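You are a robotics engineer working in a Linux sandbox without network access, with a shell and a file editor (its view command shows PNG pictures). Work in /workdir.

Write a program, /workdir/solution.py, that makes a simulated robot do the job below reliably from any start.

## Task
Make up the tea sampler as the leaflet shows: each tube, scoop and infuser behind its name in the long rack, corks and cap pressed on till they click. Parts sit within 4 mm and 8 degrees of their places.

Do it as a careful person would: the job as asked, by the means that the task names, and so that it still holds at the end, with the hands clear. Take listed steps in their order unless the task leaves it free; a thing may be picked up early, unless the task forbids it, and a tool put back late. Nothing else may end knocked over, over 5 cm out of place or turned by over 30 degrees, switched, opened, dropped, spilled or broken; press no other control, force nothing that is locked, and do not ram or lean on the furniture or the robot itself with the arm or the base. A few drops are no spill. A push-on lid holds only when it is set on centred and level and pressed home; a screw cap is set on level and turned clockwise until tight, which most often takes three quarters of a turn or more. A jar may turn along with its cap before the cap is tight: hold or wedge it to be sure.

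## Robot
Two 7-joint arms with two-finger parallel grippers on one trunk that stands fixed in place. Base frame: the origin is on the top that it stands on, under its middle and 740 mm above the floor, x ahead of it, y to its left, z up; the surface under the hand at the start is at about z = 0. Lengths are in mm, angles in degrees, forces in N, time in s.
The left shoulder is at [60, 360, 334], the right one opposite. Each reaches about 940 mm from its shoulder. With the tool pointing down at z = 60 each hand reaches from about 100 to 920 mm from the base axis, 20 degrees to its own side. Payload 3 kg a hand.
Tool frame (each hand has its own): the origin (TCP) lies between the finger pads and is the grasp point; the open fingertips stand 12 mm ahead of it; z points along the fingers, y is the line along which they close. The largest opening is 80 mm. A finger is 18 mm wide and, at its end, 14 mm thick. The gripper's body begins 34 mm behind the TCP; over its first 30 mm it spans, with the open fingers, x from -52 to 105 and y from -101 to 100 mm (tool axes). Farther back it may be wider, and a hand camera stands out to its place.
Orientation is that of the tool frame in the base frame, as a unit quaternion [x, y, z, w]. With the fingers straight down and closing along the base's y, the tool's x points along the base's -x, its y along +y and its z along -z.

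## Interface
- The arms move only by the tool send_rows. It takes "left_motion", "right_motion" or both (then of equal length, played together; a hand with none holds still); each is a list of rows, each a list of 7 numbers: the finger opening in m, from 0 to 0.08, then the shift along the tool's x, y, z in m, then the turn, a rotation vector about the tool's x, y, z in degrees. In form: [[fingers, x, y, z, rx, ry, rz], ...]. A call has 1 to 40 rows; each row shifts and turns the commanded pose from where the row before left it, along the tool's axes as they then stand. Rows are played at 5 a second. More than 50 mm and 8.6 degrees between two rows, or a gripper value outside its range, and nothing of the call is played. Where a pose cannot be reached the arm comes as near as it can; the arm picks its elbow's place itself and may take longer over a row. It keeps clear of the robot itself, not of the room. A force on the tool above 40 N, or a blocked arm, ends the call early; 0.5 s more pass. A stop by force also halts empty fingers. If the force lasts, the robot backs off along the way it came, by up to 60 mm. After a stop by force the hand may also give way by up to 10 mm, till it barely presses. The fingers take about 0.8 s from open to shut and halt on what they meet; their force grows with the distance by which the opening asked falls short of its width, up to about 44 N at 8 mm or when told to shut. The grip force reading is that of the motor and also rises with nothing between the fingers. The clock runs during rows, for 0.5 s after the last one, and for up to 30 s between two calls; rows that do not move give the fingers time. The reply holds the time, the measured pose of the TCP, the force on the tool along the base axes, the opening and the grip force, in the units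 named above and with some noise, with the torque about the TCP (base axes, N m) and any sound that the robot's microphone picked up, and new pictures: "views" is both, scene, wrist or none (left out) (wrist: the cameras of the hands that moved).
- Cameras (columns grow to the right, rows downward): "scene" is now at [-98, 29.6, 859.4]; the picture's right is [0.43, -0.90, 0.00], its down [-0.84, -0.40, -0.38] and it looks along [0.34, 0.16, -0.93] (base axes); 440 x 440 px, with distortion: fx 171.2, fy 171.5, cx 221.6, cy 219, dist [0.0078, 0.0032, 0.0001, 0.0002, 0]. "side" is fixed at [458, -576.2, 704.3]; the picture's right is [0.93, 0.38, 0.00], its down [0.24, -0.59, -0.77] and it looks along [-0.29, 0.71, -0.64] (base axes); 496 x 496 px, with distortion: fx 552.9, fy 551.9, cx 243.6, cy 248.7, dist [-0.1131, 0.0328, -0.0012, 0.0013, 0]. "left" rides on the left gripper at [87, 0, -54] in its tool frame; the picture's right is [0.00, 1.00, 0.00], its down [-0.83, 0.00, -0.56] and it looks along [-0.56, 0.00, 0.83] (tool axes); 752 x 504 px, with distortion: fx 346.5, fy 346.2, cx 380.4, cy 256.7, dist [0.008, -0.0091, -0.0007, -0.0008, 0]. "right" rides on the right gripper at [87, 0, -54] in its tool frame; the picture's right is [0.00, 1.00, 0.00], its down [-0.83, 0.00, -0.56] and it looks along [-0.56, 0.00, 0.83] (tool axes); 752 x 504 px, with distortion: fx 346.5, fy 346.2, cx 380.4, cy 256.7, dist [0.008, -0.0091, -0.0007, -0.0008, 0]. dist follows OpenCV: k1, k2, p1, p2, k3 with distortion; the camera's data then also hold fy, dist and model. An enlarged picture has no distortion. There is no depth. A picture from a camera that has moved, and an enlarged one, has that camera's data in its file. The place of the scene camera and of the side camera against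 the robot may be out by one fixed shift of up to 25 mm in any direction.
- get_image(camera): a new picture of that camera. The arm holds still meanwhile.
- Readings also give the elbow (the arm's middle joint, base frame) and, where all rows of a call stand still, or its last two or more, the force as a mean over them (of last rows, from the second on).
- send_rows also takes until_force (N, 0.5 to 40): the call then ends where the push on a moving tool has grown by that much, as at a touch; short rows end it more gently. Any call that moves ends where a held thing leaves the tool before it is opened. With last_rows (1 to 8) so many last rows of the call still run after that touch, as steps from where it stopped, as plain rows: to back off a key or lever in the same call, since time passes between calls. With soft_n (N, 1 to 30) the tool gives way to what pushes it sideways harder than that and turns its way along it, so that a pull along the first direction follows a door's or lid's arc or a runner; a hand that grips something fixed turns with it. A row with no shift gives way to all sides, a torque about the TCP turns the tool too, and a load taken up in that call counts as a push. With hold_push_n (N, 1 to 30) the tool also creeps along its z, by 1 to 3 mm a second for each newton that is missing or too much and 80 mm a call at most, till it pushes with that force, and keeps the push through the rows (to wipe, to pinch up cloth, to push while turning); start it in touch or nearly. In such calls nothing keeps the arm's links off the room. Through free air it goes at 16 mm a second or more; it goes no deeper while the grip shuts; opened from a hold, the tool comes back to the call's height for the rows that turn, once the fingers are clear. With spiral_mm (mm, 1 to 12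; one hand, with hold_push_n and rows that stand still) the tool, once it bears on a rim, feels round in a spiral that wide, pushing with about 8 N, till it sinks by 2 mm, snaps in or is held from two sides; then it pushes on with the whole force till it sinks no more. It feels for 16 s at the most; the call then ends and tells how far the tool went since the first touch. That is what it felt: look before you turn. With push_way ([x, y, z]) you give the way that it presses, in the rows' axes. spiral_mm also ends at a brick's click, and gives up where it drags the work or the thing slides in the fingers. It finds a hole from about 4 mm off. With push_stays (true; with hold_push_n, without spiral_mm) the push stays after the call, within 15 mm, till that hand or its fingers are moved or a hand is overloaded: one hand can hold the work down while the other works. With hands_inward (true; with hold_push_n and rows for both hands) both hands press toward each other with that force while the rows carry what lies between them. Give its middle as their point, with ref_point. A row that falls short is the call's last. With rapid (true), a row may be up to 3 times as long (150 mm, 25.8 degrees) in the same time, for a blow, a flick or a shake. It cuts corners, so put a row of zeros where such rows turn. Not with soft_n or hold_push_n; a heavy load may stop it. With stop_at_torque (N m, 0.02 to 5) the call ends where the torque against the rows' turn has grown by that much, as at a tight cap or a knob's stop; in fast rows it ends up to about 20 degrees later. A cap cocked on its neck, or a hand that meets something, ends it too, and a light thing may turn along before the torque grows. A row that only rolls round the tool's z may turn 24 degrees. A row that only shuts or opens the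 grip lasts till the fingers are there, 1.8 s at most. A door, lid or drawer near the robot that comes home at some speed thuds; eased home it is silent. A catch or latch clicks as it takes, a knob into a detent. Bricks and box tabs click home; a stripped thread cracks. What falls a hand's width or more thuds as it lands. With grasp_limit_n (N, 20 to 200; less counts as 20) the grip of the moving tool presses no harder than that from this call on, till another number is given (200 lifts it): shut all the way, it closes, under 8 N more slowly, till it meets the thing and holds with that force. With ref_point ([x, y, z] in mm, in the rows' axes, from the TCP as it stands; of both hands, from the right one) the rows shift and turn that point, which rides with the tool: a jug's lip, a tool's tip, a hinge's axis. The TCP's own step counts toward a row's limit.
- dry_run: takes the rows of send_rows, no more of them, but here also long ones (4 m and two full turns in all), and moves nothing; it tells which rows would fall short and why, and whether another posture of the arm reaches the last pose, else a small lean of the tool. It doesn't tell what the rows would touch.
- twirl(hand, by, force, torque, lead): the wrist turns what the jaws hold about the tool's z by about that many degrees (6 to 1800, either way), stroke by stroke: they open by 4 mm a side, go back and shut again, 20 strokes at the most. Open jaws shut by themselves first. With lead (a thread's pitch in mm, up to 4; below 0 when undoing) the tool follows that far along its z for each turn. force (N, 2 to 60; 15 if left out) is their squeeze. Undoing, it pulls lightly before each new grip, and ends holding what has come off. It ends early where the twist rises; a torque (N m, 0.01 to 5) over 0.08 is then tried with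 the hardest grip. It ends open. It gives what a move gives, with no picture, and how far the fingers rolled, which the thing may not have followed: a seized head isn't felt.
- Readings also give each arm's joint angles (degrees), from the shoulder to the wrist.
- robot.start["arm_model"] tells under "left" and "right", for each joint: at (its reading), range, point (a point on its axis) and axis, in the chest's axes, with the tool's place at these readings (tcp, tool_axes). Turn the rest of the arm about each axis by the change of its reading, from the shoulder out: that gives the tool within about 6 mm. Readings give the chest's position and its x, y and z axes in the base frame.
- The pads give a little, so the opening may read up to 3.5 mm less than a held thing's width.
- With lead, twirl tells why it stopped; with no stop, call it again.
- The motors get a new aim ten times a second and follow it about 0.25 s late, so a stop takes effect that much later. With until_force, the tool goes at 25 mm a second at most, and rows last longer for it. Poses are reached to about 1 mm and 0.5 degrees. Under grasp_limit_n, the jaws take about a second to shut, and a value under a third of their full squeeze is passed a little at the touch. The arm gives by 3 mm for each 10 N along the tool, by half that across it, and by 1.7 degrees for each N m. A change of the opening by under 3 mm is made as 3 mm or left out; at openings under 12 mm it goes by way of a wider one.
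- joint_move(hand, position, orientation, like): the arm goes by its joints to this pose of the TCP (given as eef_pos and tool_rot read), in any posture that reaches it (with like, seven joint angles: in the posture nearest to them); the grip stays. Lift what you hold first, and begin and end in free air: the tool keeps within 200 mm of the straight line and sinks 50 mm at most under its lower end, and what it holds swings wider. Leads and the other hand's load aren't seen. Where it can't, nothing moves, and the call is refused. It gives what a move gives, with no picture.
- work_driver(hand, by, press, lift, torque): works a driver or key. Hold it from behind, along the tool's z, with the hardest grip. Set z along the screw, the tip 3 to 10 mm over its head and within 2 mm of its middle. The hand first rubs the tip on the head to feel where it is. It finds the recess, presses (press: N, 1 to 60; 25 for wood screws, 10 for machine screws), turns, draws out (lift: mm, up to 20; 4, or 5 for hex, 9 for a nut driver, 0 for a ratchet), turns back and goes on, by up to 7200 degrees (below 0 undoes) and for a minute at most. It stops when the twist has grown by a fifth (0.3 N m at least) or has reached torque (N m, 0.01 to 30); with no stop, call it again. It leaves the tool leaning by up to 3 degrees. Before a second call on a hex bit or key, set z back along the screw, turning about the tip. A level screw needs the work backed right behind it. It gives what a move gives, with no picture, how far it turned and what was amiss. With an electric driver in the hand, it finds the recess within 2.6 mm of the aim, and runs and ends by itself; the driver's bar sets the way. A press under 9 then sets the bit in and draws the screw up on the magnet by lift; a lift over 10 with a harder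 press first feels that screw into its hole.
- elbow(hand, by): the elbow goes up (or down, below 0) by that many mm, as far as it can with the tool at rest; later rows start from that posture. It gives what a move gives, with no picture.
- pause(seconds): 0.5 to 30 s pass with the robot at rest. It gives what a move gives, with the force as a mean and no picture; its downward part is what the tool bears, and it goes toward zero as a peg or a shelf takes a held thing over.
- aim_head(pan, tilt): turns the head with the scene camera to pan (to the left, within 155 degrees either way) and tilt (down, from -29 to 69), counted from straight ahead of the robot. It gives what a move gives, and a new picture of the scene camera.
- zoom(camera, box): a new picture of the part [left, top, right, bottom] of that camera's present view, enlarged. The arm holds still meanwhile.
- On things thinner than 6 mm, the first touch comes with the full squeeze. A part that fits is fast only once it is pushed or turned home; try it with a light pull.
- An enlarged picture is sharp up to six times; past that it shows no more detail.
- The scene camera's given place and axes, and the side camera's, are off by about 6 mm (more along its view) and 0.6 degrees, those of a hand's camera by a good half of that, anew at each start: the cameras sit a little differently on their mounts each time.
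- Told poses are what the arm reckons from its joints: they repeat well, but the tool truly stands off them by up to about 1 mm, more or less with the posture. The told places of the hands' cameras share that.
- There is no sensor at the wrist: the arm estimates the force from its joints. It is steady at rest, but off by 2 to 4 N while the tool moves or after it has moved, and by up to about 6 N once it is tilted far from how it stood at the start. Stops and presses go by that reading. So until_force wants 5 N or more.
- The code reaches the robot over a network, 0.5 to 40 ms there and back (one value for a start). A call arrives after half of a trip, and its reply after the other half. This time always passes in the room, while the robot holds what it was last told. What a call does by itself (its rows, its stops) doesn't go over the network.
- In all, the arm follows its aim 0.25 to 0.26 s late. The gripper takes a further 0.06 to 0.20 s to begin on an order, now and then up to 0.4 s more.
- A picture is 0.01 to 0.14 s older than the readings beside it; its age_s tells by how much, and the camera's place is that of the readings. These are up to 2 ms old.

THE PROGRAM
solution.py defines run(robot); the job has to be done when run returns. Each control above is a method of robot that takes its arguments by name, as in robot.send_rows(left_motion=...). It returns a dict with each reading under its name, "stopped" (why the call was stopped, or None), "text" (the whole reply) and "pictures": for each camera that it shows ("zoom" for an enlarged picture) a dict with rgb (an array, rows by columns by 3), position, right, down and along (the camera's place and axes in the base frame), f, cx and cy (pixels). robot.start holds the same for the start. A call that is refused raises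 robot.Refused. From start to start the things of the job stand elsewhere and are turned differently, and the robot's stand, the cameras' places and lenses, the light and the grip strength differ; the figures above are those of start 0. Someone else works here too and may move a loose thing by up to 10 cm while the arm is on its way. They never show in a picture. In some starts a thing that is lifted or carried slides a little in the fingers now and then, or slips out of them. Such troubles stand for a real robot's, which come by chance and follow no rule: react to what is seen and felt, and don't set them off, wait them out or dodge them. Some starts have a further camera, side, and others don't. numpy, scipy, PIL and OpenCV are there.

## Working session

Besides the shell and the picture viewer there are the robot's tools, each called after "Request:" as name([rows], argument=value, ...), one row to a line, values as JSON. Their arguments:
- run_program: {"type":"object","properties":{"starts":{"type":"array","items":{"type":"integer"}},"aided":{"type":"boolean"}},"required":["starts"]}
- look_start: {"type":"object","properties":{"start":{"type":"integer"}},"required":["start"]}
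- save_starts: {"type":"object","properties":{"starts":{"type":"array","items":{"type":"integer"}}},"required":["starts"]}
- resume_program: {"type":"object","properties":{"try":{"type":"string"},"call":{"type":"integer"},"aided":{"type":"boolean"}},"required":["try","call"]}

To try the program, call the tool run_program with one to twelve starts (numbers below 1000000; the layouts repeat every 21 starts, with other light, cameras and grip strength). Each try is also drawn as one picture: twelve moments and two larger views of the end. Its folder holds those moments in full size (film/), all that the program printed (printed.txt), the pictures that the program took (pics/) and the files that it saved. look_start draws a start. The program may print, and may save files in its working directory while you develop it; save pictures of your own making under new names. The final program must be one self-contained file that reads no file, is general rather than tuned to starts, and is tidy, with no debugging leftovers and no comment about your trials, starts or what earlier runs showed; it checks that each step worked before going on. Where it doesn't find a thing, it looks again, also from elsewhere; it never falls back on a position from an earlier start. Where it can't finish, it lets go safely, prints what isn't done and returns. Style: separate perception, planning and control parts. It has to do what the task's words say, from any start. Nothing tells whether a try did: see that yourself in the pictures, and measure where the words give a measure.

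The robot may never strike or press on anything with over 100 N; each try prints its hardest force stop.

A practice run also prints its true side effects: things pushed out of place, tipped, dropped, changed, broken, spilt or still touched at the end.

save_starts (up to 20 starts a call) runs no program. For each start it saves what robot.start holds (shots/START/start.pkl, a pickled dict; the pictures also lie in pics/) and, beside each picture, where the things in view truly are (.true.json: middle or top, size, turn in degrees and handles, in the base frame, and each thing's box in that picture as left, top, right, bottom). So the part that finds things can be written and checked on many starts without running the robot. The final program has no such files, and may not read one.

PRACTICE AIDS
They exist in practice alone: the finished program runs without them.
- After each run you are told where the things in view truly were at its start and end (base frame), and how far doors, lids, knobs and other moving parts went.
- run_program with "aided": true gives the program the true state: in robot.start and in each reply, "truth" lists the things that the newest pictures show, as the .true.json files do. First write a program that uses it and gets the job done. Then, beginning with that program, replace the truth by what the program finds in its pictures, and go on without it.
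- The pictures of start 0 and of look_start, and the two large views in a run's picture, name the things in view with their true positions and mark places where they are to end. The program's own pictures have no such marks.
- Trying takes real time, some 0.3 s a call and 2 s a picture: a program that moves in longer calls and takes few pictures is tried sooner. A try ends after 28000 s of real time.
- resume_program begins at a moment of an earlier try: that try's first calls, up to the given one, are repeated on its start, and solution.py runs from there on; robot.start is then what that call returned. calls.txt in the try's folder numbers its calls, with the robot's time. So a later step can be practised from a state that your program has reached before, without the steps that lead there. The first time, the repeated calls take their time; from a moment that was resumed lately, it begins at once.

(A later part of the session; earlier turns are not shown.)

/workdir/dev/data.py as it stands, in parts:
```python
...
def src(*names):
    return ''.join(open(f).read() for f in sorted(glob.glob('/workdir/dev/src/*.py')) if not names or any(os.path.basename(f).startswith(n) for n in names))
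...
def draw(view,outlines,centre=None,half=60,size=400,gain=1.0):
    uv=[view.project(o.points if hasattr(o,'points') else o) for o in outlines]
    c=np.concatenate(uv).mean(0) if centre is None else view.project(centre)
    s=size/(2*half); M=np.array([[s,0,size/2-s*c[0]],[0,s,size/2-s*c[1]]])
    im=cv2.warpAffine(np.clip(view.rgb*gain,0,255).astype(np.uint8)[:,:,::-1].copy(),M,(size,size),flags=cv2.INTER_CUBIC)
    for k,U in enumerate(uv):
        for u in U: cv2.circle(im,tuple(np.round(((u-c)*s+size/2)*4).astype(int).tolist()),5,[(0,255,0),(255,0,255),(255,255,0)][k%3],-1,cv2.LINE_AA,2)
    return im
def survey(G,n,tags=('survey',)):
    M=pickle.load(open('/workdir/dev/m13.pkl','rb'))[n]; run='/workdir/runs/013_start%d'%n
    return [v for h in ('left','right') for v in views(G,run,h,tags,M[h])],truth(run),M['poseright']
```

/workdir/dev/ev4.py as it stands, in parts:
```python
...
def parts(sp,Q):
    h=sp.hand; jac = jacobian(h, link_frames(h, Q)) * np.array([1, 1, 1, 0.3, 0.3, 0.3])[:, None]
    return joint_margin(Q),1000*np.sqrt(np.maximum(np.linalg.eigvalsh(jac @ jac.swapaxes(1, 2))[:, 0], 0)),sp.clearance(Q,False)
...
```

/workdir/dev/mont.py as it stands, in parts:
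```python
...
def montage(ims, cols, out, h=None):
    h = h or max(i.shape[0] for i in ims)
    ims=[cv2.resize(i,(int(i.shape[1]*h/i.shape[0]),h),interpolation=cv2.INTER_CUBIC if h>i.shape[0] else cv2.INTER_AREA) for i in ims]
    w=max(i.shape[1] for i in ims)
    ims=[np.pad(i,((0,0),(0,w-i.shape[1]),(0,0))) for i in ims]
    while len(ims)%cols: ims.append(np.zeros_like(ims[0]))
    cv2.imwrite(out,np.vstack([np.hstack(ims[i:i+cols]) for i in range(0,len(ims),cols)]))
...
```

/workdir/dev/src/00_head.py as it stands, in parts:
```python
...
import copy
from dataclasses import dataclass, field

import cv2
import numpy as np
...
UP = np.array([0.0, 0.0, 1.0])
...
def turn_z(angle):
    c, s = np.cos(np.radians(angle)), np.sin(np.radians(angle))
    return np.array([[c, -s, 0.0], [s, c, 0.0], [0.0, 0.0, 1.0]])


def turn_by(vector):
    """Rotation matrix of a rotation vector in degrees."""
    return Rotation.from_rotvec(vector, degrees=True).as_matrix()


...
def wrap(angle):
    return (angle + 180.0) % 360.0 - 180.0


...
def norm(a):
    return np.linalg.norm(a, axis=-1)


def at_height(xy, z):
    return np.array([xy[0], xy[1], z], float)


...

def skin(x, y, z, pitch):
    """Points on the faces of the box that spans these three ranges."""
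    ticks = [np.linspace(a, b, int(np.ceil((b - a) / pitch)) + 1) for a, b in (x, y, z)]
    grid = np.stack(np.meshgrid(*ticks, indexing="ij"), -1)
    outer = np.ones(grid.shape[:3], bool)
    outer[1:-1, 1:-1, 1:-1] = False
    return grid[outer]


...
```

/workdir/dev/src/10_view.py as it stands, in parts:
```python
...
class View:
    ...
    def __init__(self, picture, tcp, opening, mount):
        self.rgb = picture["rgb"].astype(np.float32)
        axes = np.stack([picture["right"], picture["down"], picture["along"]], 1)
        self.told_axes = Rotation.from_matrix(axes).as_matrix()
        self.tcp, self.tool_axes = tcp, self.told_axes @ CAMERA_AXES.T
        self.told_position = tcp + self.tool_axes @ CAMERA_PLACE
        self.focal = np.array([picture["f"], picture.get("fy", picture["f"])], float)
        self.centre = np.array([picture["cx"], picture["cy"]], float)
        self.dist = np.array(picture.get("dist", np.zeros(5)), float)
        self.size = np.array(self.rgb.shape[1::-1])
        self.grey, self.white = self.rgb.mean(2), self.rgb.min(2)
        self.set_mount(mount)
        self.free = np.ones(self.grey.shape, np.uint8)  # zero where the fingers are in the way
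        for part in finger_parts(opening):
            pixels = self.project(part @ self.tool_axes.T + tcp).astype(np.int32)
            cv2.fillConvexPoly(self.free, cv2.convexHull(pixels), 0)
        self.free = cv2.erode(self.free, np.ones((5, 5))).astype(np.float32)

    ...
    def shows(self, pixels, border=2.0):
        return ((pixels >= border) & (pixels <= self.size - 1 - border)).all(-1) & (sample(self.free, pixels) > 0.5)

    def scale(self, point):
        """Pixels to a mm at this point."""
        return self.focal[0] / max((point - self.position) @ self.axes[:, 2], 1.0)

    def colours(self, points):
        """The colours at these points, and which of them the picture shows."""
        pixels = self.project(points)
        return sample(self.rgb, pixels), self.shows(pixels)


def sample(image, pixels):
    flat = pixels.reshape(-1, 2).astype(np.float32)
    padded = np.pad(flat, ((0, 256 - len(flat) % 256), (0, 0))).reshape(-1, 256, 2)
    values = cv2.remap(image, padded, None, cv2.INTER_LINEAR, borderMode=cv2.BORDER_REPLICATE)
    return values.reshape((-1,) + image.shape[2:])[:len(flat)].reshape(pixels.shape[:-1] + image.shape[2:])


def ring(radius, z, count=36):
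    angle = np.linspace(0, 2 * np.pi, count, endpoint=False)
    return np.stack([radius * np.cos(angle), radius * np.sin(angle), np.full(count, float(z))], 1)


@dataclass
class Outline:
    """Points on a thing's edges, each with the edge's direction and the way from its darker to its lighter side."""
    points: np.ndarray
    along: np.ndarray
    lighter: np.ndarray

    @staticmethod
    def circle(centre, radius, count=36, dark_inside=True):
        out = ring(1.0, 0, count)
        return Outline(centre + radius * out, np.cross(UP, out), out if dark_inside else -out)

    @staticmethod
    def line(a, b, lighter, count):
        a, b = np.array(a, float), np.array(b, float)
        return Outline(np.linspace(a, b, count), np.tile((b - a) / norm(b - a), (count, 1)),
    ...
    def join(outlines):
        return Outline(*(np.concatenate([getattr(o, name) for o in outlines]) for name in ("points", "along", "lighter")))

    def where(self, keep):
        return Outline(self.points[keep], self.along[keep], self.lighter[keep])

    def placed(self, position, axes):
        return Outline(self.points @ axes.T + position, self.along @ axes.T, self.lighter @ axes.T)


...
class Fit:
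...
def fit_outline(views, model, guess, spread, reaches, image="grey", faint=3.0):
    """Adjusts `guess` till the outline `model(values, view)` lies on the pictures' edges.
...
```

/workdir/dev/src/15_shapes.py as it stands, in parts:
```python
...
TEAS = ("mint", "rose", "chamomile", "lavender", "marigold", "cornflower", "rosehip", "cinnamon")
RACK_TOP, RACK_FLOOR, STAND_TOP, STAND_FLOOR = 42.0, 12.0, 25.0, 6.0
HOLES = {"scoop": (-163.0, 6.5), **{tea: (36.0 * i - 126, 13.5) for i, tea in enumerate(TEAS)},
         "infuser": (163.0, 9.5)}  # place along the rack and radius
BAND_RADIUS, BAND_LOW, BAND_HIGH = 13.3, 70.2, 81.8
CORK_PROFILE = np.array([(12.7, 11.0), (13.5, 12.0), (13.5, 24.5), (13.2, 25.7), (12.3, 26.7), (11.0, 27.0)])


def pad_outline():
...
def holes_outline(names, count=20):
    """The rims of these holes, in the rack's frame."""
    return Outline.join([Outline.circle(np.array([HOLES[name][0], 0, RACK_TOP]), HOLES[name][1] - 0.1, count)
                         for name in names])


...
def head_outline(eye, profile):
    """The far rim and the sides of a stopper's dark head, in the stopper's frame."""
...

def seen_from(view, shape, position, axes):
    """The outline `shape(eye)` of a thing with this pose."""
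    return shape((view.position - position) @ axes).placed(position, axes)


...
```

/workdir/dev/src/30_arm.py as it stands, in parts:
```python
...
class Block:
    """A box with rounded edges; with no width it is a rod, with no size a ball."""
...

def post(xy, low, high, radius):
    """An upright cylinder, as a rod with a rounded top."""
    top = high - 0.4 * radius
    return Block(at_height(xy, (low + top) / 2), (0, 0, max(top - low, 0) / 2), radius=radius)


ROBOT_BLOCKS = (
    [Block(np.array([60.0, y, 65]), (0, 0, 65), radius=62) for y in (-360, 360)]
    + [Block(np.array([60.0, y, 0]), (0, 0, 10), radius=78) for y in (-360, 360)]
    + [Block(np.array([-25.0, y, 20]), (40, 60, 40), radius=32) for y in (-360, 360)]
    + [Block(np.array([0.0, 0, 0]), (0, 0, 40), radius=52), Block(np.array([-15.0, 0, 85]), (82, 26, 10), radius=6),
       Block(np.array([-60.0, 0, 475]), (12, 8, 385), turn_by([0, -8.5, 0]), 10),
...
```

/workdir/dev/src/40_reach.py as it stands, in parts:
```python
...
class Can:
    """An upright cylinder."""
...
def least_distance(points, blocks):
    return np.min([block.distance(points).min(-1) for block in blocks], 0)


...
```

```bash
cd /workdir && cp -r dev/src dev/src_old
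python3 - <<'EOF'
import re
head=open('dev/src/00_head.py').read()
arm=open('dev/src/30_arm.py').read()
reach=open('dev/src/40_reach.py').read()
# move Block/Can into geometry
i=arm.index('@dataclass\nclass Block'); j=arm.index('def post(')
block=arm[i:j]; k=arm.index('ROBOT_BLOCKS = (')
arm=arm[:i]+arm[k:]
i=reach.index('@dataclass\nclass Can'); j=reach.index('@dataclass\nclass Stance')
can=reach[i:j]; reach=reach[:i]+reach[j:]
head=head.replace('def skin(',block+can+'def skin(')
head=head.replace('from dataclasses import dataclass, field\n','from dataclasses import dataclass, field\nfrom functools import cached_property\n')
open('dev/src/00_head.py','w').write(head); open('dev/src/30_arm.py','w').write(arm); open('dev/src/40_reach.py','w').write(reach)
v=open('dev/src/10_view.py').read()
v=v.replace("""        self.grey, self.white = self.rgb.mean(2), self.rgb.min(2)
""","""        self.grey, self.white, self.warmth = self.rgb.mean(2), self.rgb.min(2), self.rgb[..., 0] - self.rgb[..., 2]
""")
v=v.replace("""        return sample(self.rgb, pixels), self.shows(pixels)

""","""        return sample(self.rgb, pixels), self.shows(pixels)

    def plan(self, grid, z):
        \"\"\"The picture as a plan of the level z: colours, and where it is shown.\"\"\"
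        return self.colours(np.concatenate([grid, np.full(grid.shape[:2] + (1,), z)], -1))

    @cached_property
    def wood(self):
        \"\"\"The tint of the table in this picture.\"\"\"
        colours, shown = self.plan(grid_of(np.array([[0, -450], [430, 450]]), 8.0), 0.0)
        return np.median(tint(colours[shown] if shown.any() else self.rgb.reshape(-1, 3)), 0)


def tint(colours):
    \"\"\"Red and blue against green, on a log scale: the same in light and shade.\"\"\"
    level = np.log(colours + 8)
    return level[..., ::2] - level[..., 1:2]


def grid_of(area, pitch):
    return np.stack(np.meshgrid(*[np.arange(a, b, pitch) for a, b in area.T], indexing="ij"), -1)


def in_sight(eyes, points, screens):
    \"\"\"Which points can be seen from their eyes, past these blocks.\"\"\"
    way = eyes - points
    rays = points[..., None, :] + np.arange(3.0, 170, 4)[:, None] * (way / norm(way)[..., None])[..., None, :]
    return least_distance(rays, screens) > 0

""")
open('dev/src/10_view.py','w').write(v)
s=open('dev/src/15_shapes.py').read()
s=s.replace("""CORK_PROFILE = np.array([(12.7, 11.0), (13.5, 12.0), (13.5, 24.5), (13.2, 25.7), (12.3, 26.7), (11.0, 27.0)])
""","""CORK_PROFILE = np.array([(12.7, 11.0), (13.5, 12.0), (13.5, 24.5), (13.2, 25.7), (12.3, 26.7), (11.0, 27.0)])
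CAP_PROFILE = np.array([(9.7, 9.0), (10.5, 10.0), (10.5, 23.5), (10.1, 24.8), (9.2, 25.7), (8.0, 26.0)])
""")
s=s.replace("""def seen_from(""",'''def scoop_outline(eye):
    """The edge of the scoop's dark hollow, in the scoop's frame: its mouth faces x."""
    points = ring(11.5, 0, 48)
    out = points / 11.5
    points[:, 2] = np.minimum(119.2 - 2.39 * points[:, 0], 108.0)
    along = np.roll(points, -1, 0) - np.roll(points, 1, 0)
    return Outline(points, along / norm(along)[:, None], out)


def infuser_outline(eye):
    """The edge of the infuser's dark bore, in the infuser's frame."""
    return Outline.circle(100 * UP, 7.5)


def seen_from(''')
open('dev/src/15_shapes.py','w').write(s)
EOF
cat > dev/src/20_find.py <<'EOF'
# ======================================================================== perception: finding things on the table

TABLE = np.array([[-30.0, -640.0], [650.0, 830.0]])  # the corners of the area that is searched
TEA_TINTS = {"mint": (-0.35, -0.20), "rose": (0.25, 0.45), "chamomile": (-0.05, -0.27), "lavender": (-0.05, 0.72),
             "marigold": (0.30, -0.49), "cornflower": (-0.38, 0.84), "rosehip": (0.63, 0.15), "cinnamon": (0.16, 0.06)}
CORK_TINT, CAP_TINT = (0.13, 0.07), (-0.20, 0.36)  # all against the table's tint


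def stamp(shape, yaw, pitch, reach):
    """The pattern `shape(x, y)` turned by yaw, as a kernel for plans."""
    spots = grid_of(np.array([[-reach] * 2, [reach + 1] * 2], float), pitch) @ turn_z(yaw)[:2, :2]
    return shape(spots[..., 0], spots[..., 1]).astype(np.float32)


def peaks(score, grid, floor, apart):
    """The cells of the local maxima above `floor`, best first."""
    size = 2 * int(apart / (grid[1, 0, 0] - grid[0, 0, 0])) + 1
    found = []
    for cell in sorted(map(tuple, np.argwhere((score > floor) & (score == ndimage.maximum_filter(score, size)))),
                       key=lambda cell: -score[cell]):
        if all(norm(grid[cell] - grid[other]) > apart for other in found):
            found.append(cell)
    return found


class Ground:
    """Where the table is bare, and where it is white; whatever else lies on it counts as a low obstacle."""
    PITCH, HEIGHT = 2.5, 40.0

    def __init__(self, views):
        self.grid = grid_of(TABLE, self.PITCH)
        plans = [view.plan(self.grid, 0.0) for view in views]
        self.bare = np.any([shown & (norm(tint(colours) - view.wood) < 0.08)
                            for view, (colours, shown) in zip(views, plans)], 0)
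        white = sum(shown & (colours.min(2) > 0.55 * (colours.max(2) + 30)) for colours, shown in plans)
        self.white = white / np.maximum(sum(shown for _, shown in plans), 1)
        self.room = self.PITCH * ndimage.distance_transform_edt(np.pad(ndimage.binary_closing(self.bare), 1))[1:-1, 1:-1]

    def cells(self, points):
        cells = np.round((points[..., :2] - TABLE[0]) / self.PITCH).astype(int).clip(0, np.array(self.bare.shape) - 1)
        return cells[..., 0], cells[..., 1]

    def bare_around(self, spot, radius):
        return self.bare[self.cells(np.concatenate([ring(radius + more, 0) for more in (0, 4, 8)])[:, :2] + spot[:2])].mean()

    def distance(self, points):
        return np.hypot(self.room[self.cells(points)], np.maximum(points[..., 2] - self.HEIGHT, 0))


def find_leaflets(ground):
    """A block for each leaflet: an A3 sheet that leans back at 60 degrees from a white edge on the table."""
    def strip(at, low, high):
        return lambda x, y: ((np.abs(x - at) < 12) & (np.abs(y) >= low) & (np.abs(y) < high)) / (24 * 420 / pitch ** 2)

    pitch, yaws = 2 * ground.PITCH, np.arange(-40.0, 41, 2)
    grid, white, bare = (plan[::2, ::2].astype(np.float32) for plan in (ground.grid, ground.white, ground.bare))
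    scores = []
    for yaw in yaws:
        paper, beside, ahead, table = (
            cv2.filter2D(plan, -1, stamp(shape, yaw, pitch, 260), borderType=cv2.BORDER_REPLICATE)
            for plan, shape in ((white, strip(14, 0, 210)), (white, strip(14, 210, 250)),
                                (white, strip(-14, 0, 210)), (bare, strip(-14, 0, 210))))
        scores.append((paper - ahead - beside) * (table > 0.6))
    blocks = []
    for cell in peaks(np.max(scores, 0), grid, 0.55, 300):
        axes = turn_z(yaws[np.argmax(scores, 0)[cell]]) @ turn_by([0, 30, 0])
        blocks.append(Block(at_height(grid[cell], 0) + axes @ [70, 0, 100], (75, 213, 200), axes))
    return blocks


def find_rack(views, pitch=4.0):
    """Pose (x, y, yaw) of the rack, a dark bar with a row of darker holes, or None. Its x points to the infuser."""
    def rack(x, y):
        off = np.hypot(x % 36 - 18, y)
        hole, between = (np.abs(x) < 144) & (off < 11), (np.abs(x) < 150) & (np.abs(y) < 20) & (off > 15)
        bar, table = (np.abs(x) < 180) & (np.abs(y) < 40), (np.abs(x) < 180) & (np.abs(np.abs(y) - 60) < 10)
        return sum(light / light.sum() - dark / dark.sum() for light, dark in ((between, hole), (table, bar)))

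    grid = grid_of(TABLE, pitch)
    plans = [view.plan(grid, RACK_TOP) for view in views]
    count = sum(shown for _, shown in plans)
    level = sum(np.log(colour[..., 0] + 10) * shown for colour, shown in plans) / np.maximum(count, 1)
    level = np.where(count > 0, level, np.median(level[count > 0]) - 0.5).astype(np.float32)
    guesses = []
    for yaw in np.arange(-180.0, 0, 2.5):
        score = cv2.filter2D(level, -1, stamp(rack, yaw, pitch, 196))
        guesses.append((score.max(), *grid.reshape(-1, 2)[score.argmax()], yaw))
    _, x, y, yaw = max(guesses)
    rims = holes_outline(HOLES)
    fits = [fit_outline(views, lambda pose, view: rims.placed(at_height(pose, 0), turn_z(pose[2])),
                        [x + shift * np.cos(np.radians(yaw)), y + shift * np.sin(np.radians(yaw)), way],
                        [6, 6, 2], (6, 4, 3, 3)) for way in (yaw, yaw + 180) for shift in (-36, 0, 36)]
    best = max(fits, key=lambda fit: fit.support)
    return best.values if best.support > 0.2 else None


def probe(view, spots, pattern):
    """Colours at a pattern of points (towards the camera, aside, up) about each spot, and where all are shown."""
    towards = view.position[:2] - spots
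    towards /= np.maximum(norm(towards), 1e-6)[:, None]
    xy = spots[:, None] + pattern[:, :1] * towards[:, None] + pattern[:, 1:2] * (towards[:, None, ::-1] * [-1, 1])
    colours, shown = view.colours(np.concatenate([xy, np.broadcast_to(pattern[:, 2:], xy.shape[:2] + (1,))], -1))
    return colours, shown.all(1)


def fan(radius, z, angles):
    """Pattern points on a level circle; angle 0 is towards the camera."""
    angles = np.radians(angles)
    return np.stack([radius * np.cos(angles), radius * np.sin(angles), np.full(len(angles), float(z))], 1)


def score_map(views, grid, height, rate, share):
    """For each spot the mean of its best marks `rate(view, spots)`, from this share of the views that show it."""
    spots = grid.reshape(-1, 2)
    marks = np.full((len(views), len(spots)), np.nan)
    for row, view in zip(marks, views):
        seen = view.plan(grid, height)[1].ravel()
        row[seen] = rate(view, spots[seen])
    used = np.maximum(np.ceil(share * np.isfinite(marks).sum(0)), 2)
    ranked = -np.sort(-np.nan_to_num(marks).clip(0), 0)
    return ((ranked * (np.arange(len(views))[:, None] < used)).sum(0) / used).reshape(grid.shape[:2])


def rate_head(radius):
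    """Marks for a stopper's dark head of this radius on the light table."""
    inside = np.concatenate([fan(0.72 * radius, 26, np.arange(0, 360, 45)), fan(radius, 16, [-35, 0, 35])])
    outside = fan(radius + 4.5, 26, np.linspace(75, 285, 9))

    def rate(view, spots):
        colours, shown = probe(view, spots, np.concatenate([inside, outside]))
        dark, light = np.split(colours[..., 1] + 5, [len(inside)], 1)
        return np.where(shown, 1 - np.sort(dark, 1)[:, -2] / np.sort(light, 1)[:, 2], np.nan)
    return rate


def rate_band(view, spots):
    """Marks for the white band of a tube in a stand: paler than what is below, above and beside it."""
    z = STAND_FLOOR + (BAND_LOW + BAND_HIGH) / 2
    pattern = [fan(BAND_RADIUS, z + up, np.arange(-60, 61, 20)) for up in (0, -16, 17)] + [fan(21, z, [-75, 75])]
    colours, shown = probe(view, spots, np.concatenate(pattern))
    band, below, above, beside = np.split(colours.min(2), [7, 14, 21], 1)
    marks = np.sort((band - np.maximum(below, above)) / (band + 40), 1)[:, 1:].clip(-0.2, 0.5).mean(1)
    marks *= (5 * np.median(band / (colours[:, :7].max(2) + 10), 1) - 1.25).clip(0, 1)
    level = np.median(band, 1)
    marks = np.minimum(marks, (level - beside.max(1)) / (level + 40) + 0.15)
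    return np.where(shown & (norm(view.position[:2] - spots) > 0.2 * (view.position[2] - z)), marks, np.nan)


def stand_places(pose, side):
    """The feet of a stand's four tubes and of its tool; `side` is where the back tube stands."""
    places = np.array([[0, -58, 0], [0, 0, 0], [0, 58, 0], [68, 58 * side, 0], [68, 0, 0]], float)
    return places @ turn_z(pose[2]).T + at_height(pose, STAND_FLOOR)


def find_stands(views, pitch=2.5):
    """The two stands, by the bands of their tubes: for each its pose and side, as `stand_places` takes them."""
    grid = grid_of(TABLE, pitch)
    marks = np.sqrt(ndimage.maximum_filter(score_map(views, grid, STAND_FLOOR + BAND_HIGH, rate_band, 0.6), 3))
    best, how = np.zeros(marks.shape), np.zeros(marks.shape + (2,))
    for side in (1, -1):
        for yaw in np.arange(-180.0, 180, 2):
            shifts = np.round(stand_places([0, 0, yaw], side)[:4, :2] / pitch).astype(int)
            score = np.mean([np.roll(marks, -shift, (0, 1)) for shift in shifts], 0) ** 2
            how[score > best] = yaw, side
            best = np.maximum(best, score)
    stands = []
    for cell in peaks(best, grid, 0.12, 150)[:2]:
        yaw, side = how[cell]

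        def bands(pose, view, side=side):
            return Outline.join([seen_from(view, band_outline, foot, np.eye(3)) for foot in stand_places(pose, side)[:4]])

        stands.append((fit_outline(views, bands, [*grid[cell], yaw], [4, 4, 3], (4, 3, 2, 2), "white").values, side))
    return stands


def tint_at(views, centre, radius):
    """The tint, against the table's, of a level disc, in the views that look down on it most steeply."""
    disc = np.concatenate([ring(radius * share, 0, 12) for share in (0.35, 0.7, 1.0)]) + centre
    tints = []
    for view in sorted(views, key=lambda view: norm((view.position - centre)[:2])):
        colours, shown = view.colours(disc)
        if shown.all():
            tints.append(tint(np.median(colours, 0)) - view.wood)
    return np.mean(tints[:2], 0) if tints else np.full(2, 9.0)


def name_teas(views, feet):
    """Which tea each tube holds: {tea: foot}. A tube whose colour fits none is left out."""
    seen = np.array([tint_at(views, foot + 71 * UP, 6) for foot in feet]).reshape(-1, 2)
    misfit = norm(seen[:, None] - np.array([TEA_TINTS[tea] for tea in TEAS]))
    return {TEAS[j]: feet[i] for i, j in zip(*linear_sum_assignment(misfit ** 2)) if misfit[i, j] < 0.25}


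def find_stoppers(views, ground):
    """("cork" or "cap", foot) of the stoppers that stand on the table, the clearest first."""
    grid = grid_of(TABLE, 3.0)
    score = np.maximum(*(score_map(views, grid, 26, rate_head(radius), 0.7) for radius in (13.5, 10.5)))
    found = []
    for cell in peaks(score, grid, 0.1, 18):
        if ground.bare_around(grid[cell], 20) > 0.75:
            cork, cap = norm(tint_at(views, at_height(grid[cell], 26), 6) - [CORK_TINT, CAP_TINT])
            if min(cork, cap) < 0.2:
                found.append(("cork" if cork < cap else "cap", at_height(grid[cell], 0)))
    return found


EOF
cat > dev/src/25_scene.py <<'EOF'
# ======================================================================== perception: what is known of the scene

@dataclass(eq=False)
class Kind:
    """A kind of part. Heights count from its foot."""
    height: float
    radius: float
    opaque: float  # it hides what is behind it up to this height
    grip: float  # where the TCP takes it
    outline: callable
    image: str  # the picture's channel in which its outline stands out
    plug: float = 0.0  # how deep it goes into what it stoppers


TUBE = Kind(100.0, 13.0, BAND_HIGH, 90.0, band_outline, "white")
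KINDS = {**{tea: TUBE for tea in TEAS},
         "scoop": Kind(108.0, 13.5, 108.0, 89.0, scoop_outline, "grey"),
         "infuser": Kind(100.0, 9.0, 100.0, 90.0, infuser_outline, "grey"),
         "cork": Kind(27.0, 13.5, 27.0, 21.0, lambda eye: head_outline(eye, CORK_PROFILE), "grey", 11.0),
         "cap": Kind(26.0, 10.5, 26.0, 20.0, lambda eye: head_outline(eye, CAP_PROFILE), "warmth", 9.0)}
TOP = Block(np.array([300.0, 0, -100]), (900, 1500, 100))
WALL = Block(np.array([880.0, 0, 0]), (200, 1500, 1500))
LOW_AIR = Block(np.array([300.0, 0, 0]), (900, 1500, 130))  # all that stands on the table, but for the leaflets
ANY_LEAFLET = Block(np.array([680.0, 0, 0]), (200, 1500, 270))


@dataclass(eq=False)
class Place:
    """Where a part's foot goes: in or over a hole of the rack, or elsewhere."""
    foot: np.ndarray
    yaw: float = 0.0  # where the scoop's mouth faces
    hole: str = None

    @property
    def entry(self):
        """How far over the foot the rim lies that a part has to pass."""
        floor = self.foot[2]
        return 0.0 if floor < 3 else (STAND_TOP if self.hole is None else RACK_TOP if floor < 50 else RACK_FLOOR + 100) - floor


@dataclass(eq=False)
class Part:
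    name: str
    place: Place

    @property
    def kind(self):
        return KINDS[self.name]

    def can(self, height):
        foot = self.place.foot
        return Can(foot, foot[2], foot[2] + height, self.kind.radius + 0.5)


class Scene:
    def __init__(self):
        self.rack, self.ground, self.parts = None, None, []
        self.stands, self.leaflets = [], [ANY_LEAFLET]

    def seat(self, hole, stopper=None):
        """The place in this hole of the rack or, for a stopper, on what stands in it."""
        z = RACK_FLOOR if stopper is None else RACK_FLOOR + 100 - KINDS[stopper].plug
        return Place(turn_z(self.rack[2]) @ [HOLES[hole][0], 0, 0] + at_height(self.rack, z), self.rack[2] - 90, hole)

    def at(self, hole, stopper=False):
        """The part that stands in this hole, or the stopper on it, or None."""
        return next((part for part in self.parts if part.place.hole == hole and bool(part.kind.plug) == stopper), None)

    def named(self, name):
        return [part for part in self.parts if part.name == name]

    def move_rack(self, pose):
        """Takes the rack, and what stands in it, to be at this pose."""
        turn = turn_z(pose[2] - self.rack[2])
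        for part in self.parts:
            if part.place.hole:
                part.place.foot = turn @ (part.place.foot - at_height(self.rack, 0)) + at_height(pose, 0)
                part.place.yaw += pose[2] - self.rack[2]
        self.rack = np.array(pose)

    def furniture(self):
        centre, axes = at_height(self.rack, 0), turn_z(self.rack[2])
        return [TOP, WALL, Block(centre, (182, 24, RACK_TOP), axes), Block(centre, (188, 45, 6), axes),
                *self.stands, *self.leaflets]

    def solids(self, without=None):
        return self.furniture() + [part.can(part.kind.height) for part in self.parts if part is not without]

    def screens(self, without=None):
        return self.furniture()[1:] + [part.can(part.kind.opaque) for part in self.parts if part is not without]

    def airspace(self):
        """What a travelling arm keeps clear of."""
        return [LOW_AIR, WALL, *self.leaflets]


def locate(views, kind, place, screens, reach, spread=(4.0, 4.0, 0.5, 1.0)):
    """Fits a part's foot and yaw to the views; `reach` is how many mm from `place` its edges are sought."""
    def outline(values, view):
        return seen_from(view, kind.outline, values[:3], turn_z(values[3]))

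    guess = [*place.foot, place.yaw]
    seen = {view: in_sight(view.position, outline(guess, view).points, screens) for view in views}
    views = [view for view in views if seen[view].any()]
    if not views:
        return Fit(np.array(guess), 0.0)
    pixels = max(reach * views[-1].scale(place.foot + kind.grip * UP), 3.0)
    return fit_outline(views, lambda values, view: outline(values, view).where(seen[view]), guess, spread,
                       np.geomspace(pixels, 2.0, 4), kind.image)


def locate_rack(views, scene, hole, screens):
    """Fits the rack's pose to the rims of its empty holes; the hole named comes out the most exactly."""
    empty = [name for name in HOLES if not scene.at(name)]
    near = [name for name in empty if abs(HOLES[name][0] - HOLES[hole][0]) < 80]
    rims = Outline.join([holes_outline([hole], 40), holes_outline(near)])
    rims.points[:, 0] -= HOLES[hole][0]
    guess = [*scene.seat(hole).foot[:2], scene.rack[2]]

    def outline(values):
        return rims.placed(at_height(values, 0), turn_z(values[2]))

    seen = {view: in_sight(view.position, outline(guess).points, screens) for view in views}
    fit = fit_outline(views, lambda values, view: outline(values).where(seen[view]), guess, [3, 3, 0.2], (6, 4, 2, 2))
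    x, y, yaw = fit.values
    return Fit(np.array([*([x, y] - turn_z(yaw)[:2, 0] * HOLES[hole][0]), yaw]), fit.support)


def read_stands(views, scene):
    """Enters the stands, their tubes and their tools into the scene."""
    stands = find_stands(views)
    places = [stand_places(*stand) for stand in stands]
    scene.stands = [Block(at_height((feet[1] + feet[4]) / 2, 0), (57, 82, STAND_TOP), turn_z(pose[2]))
                    for (pose, _), feet in zip(stands, places)]
    teas = name_teas(views, [foot for feet in places for foot in feet[:4]])
    scene.parts = [Part(tea, Place(foot)) for tea, foot in teas.items()]
    if len(stands) == 2:
        tools = [Place(feet[4], pose[2] + 180) for (pose, _), feet in zip(stands, places)]
        tools.sort(key=lambda place: tint_at(views, place.foot + 100 * UP, 6) @ [-1, 1])  # wood first, then steel
        scene.parts += [Part(name, place) for name, place in zip(("scoop", "infuser"), tools)]


EOF
cat > dev/an11.py <<'EOF'
import sys,time,warnings; sys.path.insert(0,'dev')
from data import *; from mont import montage
exec(src()); np.set_printoptions(precision=2,suppress=True,linewidth=200)
for n in range(21,33):
    S,T,rp=survey(globals(),n); t0=time.time()
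    sc=Scene(); sc.rack=rp; sc.ground=Ground(S); sc.leaflets=find_leaflets(sc.ground); read_stands(S,sc); st=find_stoppers(S,sc.ground)
    tp={(t['name'].split()[0] if 'tube' in t['name'] else t['name'].split()[1]):t for t in T}
    print(n,round(time.time()-t0,1),len(sc.parts),'err',round(max(norm(p.place.foot[:2]-tp[p.name]['centre'][:2]) for p in sc.parts),1),'yaw',round(wrap(sc.parts[-2].place.yaw-tp['scoop']['yaw']+90),1),
      [tint_at(S,p.place.foot+100*UP,6) for p in sc.parts[-2:]],[k for k,_ in st].count('cork'),[k for k,_ in st].count('cap'),[(b.centre-b.axes@[70,0,100])[:2].round().tolist() for b in sc.leaflets])
EOF
python3 dev/an11.py
```

```text
21 4.9 10 err 1.1 yaw 0.0 [array([ 0.26, -0.31], dtype=float32), array([-0.15,  0.34], dtype=float32)] 8 1 [[440.0, 210.0]]
22 4.6 10 err 1.1 yaw 0.4 [array([ 0.12, -0.19], dtype=float32), array([-0.19,  0.33], dtype=float32)] 9 1 [[460.0, -40.0]]
23 4.5 10 err 1.0 yaw -0.2 [array([ 0.16, -0.2 ], dtype=float32), array([-0.13,  0.31], dtype=float32)] 8 1 [[515.0, 185.0], [505.0, -640.0]]
24 4.6 10 err 1.5 yaw 0.5 [array([ 0.17, -0.2 ], dtype=float32), array([-0.17,  0.31], dtype=float32)] 10 2 [[485.0, 255.0], [505.0, -560.0]]
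25 4.7 10 err 1.0 yaw 0.6 [array([ 0.2 , -0.33], dtype=float32), array([-0.13,  0.31], dtype=float32)] 8 1 [[510.0, 250.0], [510.0, -640.0]]
26 4.7 10 err 1.2 yaw 0.3 [array([ 0.17, -0.09], dtype=float32), array([-0.18,  0.31], dtype=float32)] 9 1 [[510.0, 75.0]]
27 4.6 10 err 0.9 yaw -0.2 [array([ 0.1 , -0.14], dtype=float32), array([-0.14,  0.29], dtype=float32)] 10 1 [[520.0, 105.0]]
28 5.1 10 err 0.9 yaw -0.1 [array([ 0.16, -0.16], dtype=float32), array([-0.18,  0.34], dtype=float32)] 9 1 [[505.0, -145.0]]
29 4.7 10 err 0.8 yaw 0.2 [array([ 0.18, -0.18], dtype=float32), array([-0.14,  0.29], dtype=float32)] 8 1 [[490.0, -10.0]]
30 4.6 10 err 0.6 yaw 0.3 [array([ 0.23, -0.28], dtype=float32), array([-0.18,  0.33], dtype=float32)] 8 1 [[505.0, 190.0], [510.0, -640.0]]
31 4.4 10 err 1.1 yaw 0.7 [array([ 0.14, -0.15], dtype=float32), array([-0.18,  0.33], dtype=float32)] 10 1 [[430.0, 45.0]]
32 4.7 10 err 1.2 yaw 0.7 [array([ 0.24, -0.31], dtype=float32), array([-0.15,  0.3 ], dtype=float32)] 8 1 [[485.0, 345.0], [510.0, -560.0]]
```

```bash
cd /workdir && python3 - <<'EOF'
s=open('dev/src/25_scene.py').read()
s=s.rstrip('\n')+'''


def read_stoppers(views, scene):
    """Enters the corks and the cap that stand on the table into the scene, in place of those known before."""
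    scene.parts = [part for part in scene.parts if part.place.hole or not part.kind.plug]
    solids, screens = scene.solids(), scene.screens()
    for name, foot in find_stoppers(views, scene.ground):
        fit = locate(views, KINDS[name], Place(foot), screens, 3.0)
        if fit.support > 0.55 and least_distance(foot[None] + 20 * UP, solids + ROBOT_BLOCKS) > 10:
            scene.parts.append(Part(name, Place(at_height(fit.values, 0))))
        DBG.append((name,foot[:2].tolist(),round(fit.support,2),round(float(least_distance(foot[None] + 20 * UP, solids + ROBOT_BLOCKS))),round(scene.ground.bare_around(foot,20),2)))


'''
open('dev/src/25_scene.py','w').write(s)
EOF
cat > dev/an11.py <<'EOF'
import sys,time,warnings; sys.path.insert(0,'dev')
from data import *; from mont import montage
exec(src()); np.set_printoptions(precision=2,suppress=True,linewidth=200)
for n in range(21,33):
    S,T,rp=survey(globals(),n); t0=time.time(); DBG=[]
    sc=Scene(); sc.rack=rp; sc.ground=Ground(S); sc.leaflets=find_leaflets(sc.ground); read_stands(S,sc); read_stoppers(S,sc)
    print(n,len(sc.named('cork')),len(sc.named('cap')),[d for d in DBG if d[2]<.8 or d[3]<15 or d[0]=='cap' or d[4]<.95])
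EOF
python3 dev/an11.py | sed 's/np.float64//g'
```

```text
21 8 1 [('cap', [63.0, -79.0], (1.0), 20, (1.0)), ('cork', [21.0, 224.0], (0.72), 20, (0.92))]
22 8 1 [('cap', [81.0, -172.0], (1.0), 20, (1.0)), ('cork', [342.0, 437.0], (0.23), 20, (0.99))]
23 8 1 [('cap', [183.0, -64.0], (1.0), 20, (1.0))]
24 8 1 [('cork', [150.0, 137.0], (0.95), 20, (0.86)), ('cap', [135.0, 71.0], (1.0), 20, (1.0)), ('cap', [123.0, 758.0], (0.22), 20, (0.91)), ('cork', [288.0, 83.0], (0.3), 14, (0.77)), ('cork', [150.0, -364.0], (0.26), 13, (0.77))]
25 8 0 [('cap', [90.0, 128.0], (0.45), 20, (0.95))]
26 8 1 [('cork', [216.0, -256.0], (0.73), 20, (1.0)), ('cork', [93.0, 71.0], (0.72), 20, (1.0)), ('cap', [72.0, -118.0], (0.85), 20, (1.0)), ('cork', [348.0, 53.0], (0.72), 20, (1.0)), ('cork', [426.0, 185.0], (0.72), 20, (1.0)), ('cork', [375.0, 218.0], (0.71), 20, (1.0)), ('cork', [357.0, 158.0], (0.69), 20, (1.0)), ('cork', [270.0, 320.0], (0.29), 18, (0.78))]
27 8 1 [('cap', [186.0, -205.0], (1.0), 20, (1.0)), ('cork', [141.0, 92.0], (0.96), 20, (0.94)), ('cork', [333.0, 446.0], (0.32), 20, (0.93)), ('cork', [411.0, 449.0], (0.25), 20, (0.93))]
28 8 0 [('cap', [96.0, -175.0], (0.51), 20, (0.95)), ('cork', [273.0, 389.0], (0.41), 16, (0.76))]
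29 8 1 [('cap', [204.0, -199.0], (1.0), 20, (1.0))]
30 8 1 [('cap', [192.0, -1.0], (1.0), 20, (0.99)), ('cork', [51.0, 77.0], (0.87), 20, (0.92))]
31 8 1 [('cap', [150.0, -247.0], (0.87), 20, (0.99)), ('cork', [327.0, 404.0], (0.48), 20, (0.82)), ('cork', [252.0, 410.0], (0.31), 20, (0.94))]
32 8 1 [('cork', [27.0, 194.0], (0.76), 20, (0.89)), ('cap', [180.0, 44.0], (0.84), 20, (1.0))]
```

```bash
cd /workdir && cat > dev/an12.py <<'EOF'
import sys,time,warnings; sys.path.insert(0,'dev')
from data import *; from mont import montage
exec(src()); np.set_printoptions(precision=2,suppress=True,linewidth=200); ims=[]
for n,name,p in ((25,'cap',(90,128)),(28,'cap',(96,-175)),(26,'cork',(357,158))):
    S,T,rp=survey(globals(),n); K=KINDS[name]
    f=locate(S,K,Place(at_height(p,0)),[WALL],3.0); print(f)
    for v in S:
        if v.colours(at_height(p,20)[None])[1][0]: ims.append(draw(v,[seen_from(v,K.outline,f.values[:3],np.eye(3))],half=28,size=250))
montage(ims,6,'v/a.png')
EOF
python3 dev/an12.py
```

```text
Fit(values=array([ 87.7 , 129.92,  -0.09,   0.  ]), support=np.float64(0.4533333333333333))
Fit(values=array([  91.92, -178.1 ,   -0.06,   -0.  ]), support=np.float64(0.5111111111111111))
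Fit(values=array([354.33, 160.03,  -0.01,  -0.  ]), support=np.float64(0.6933333333333334))
```

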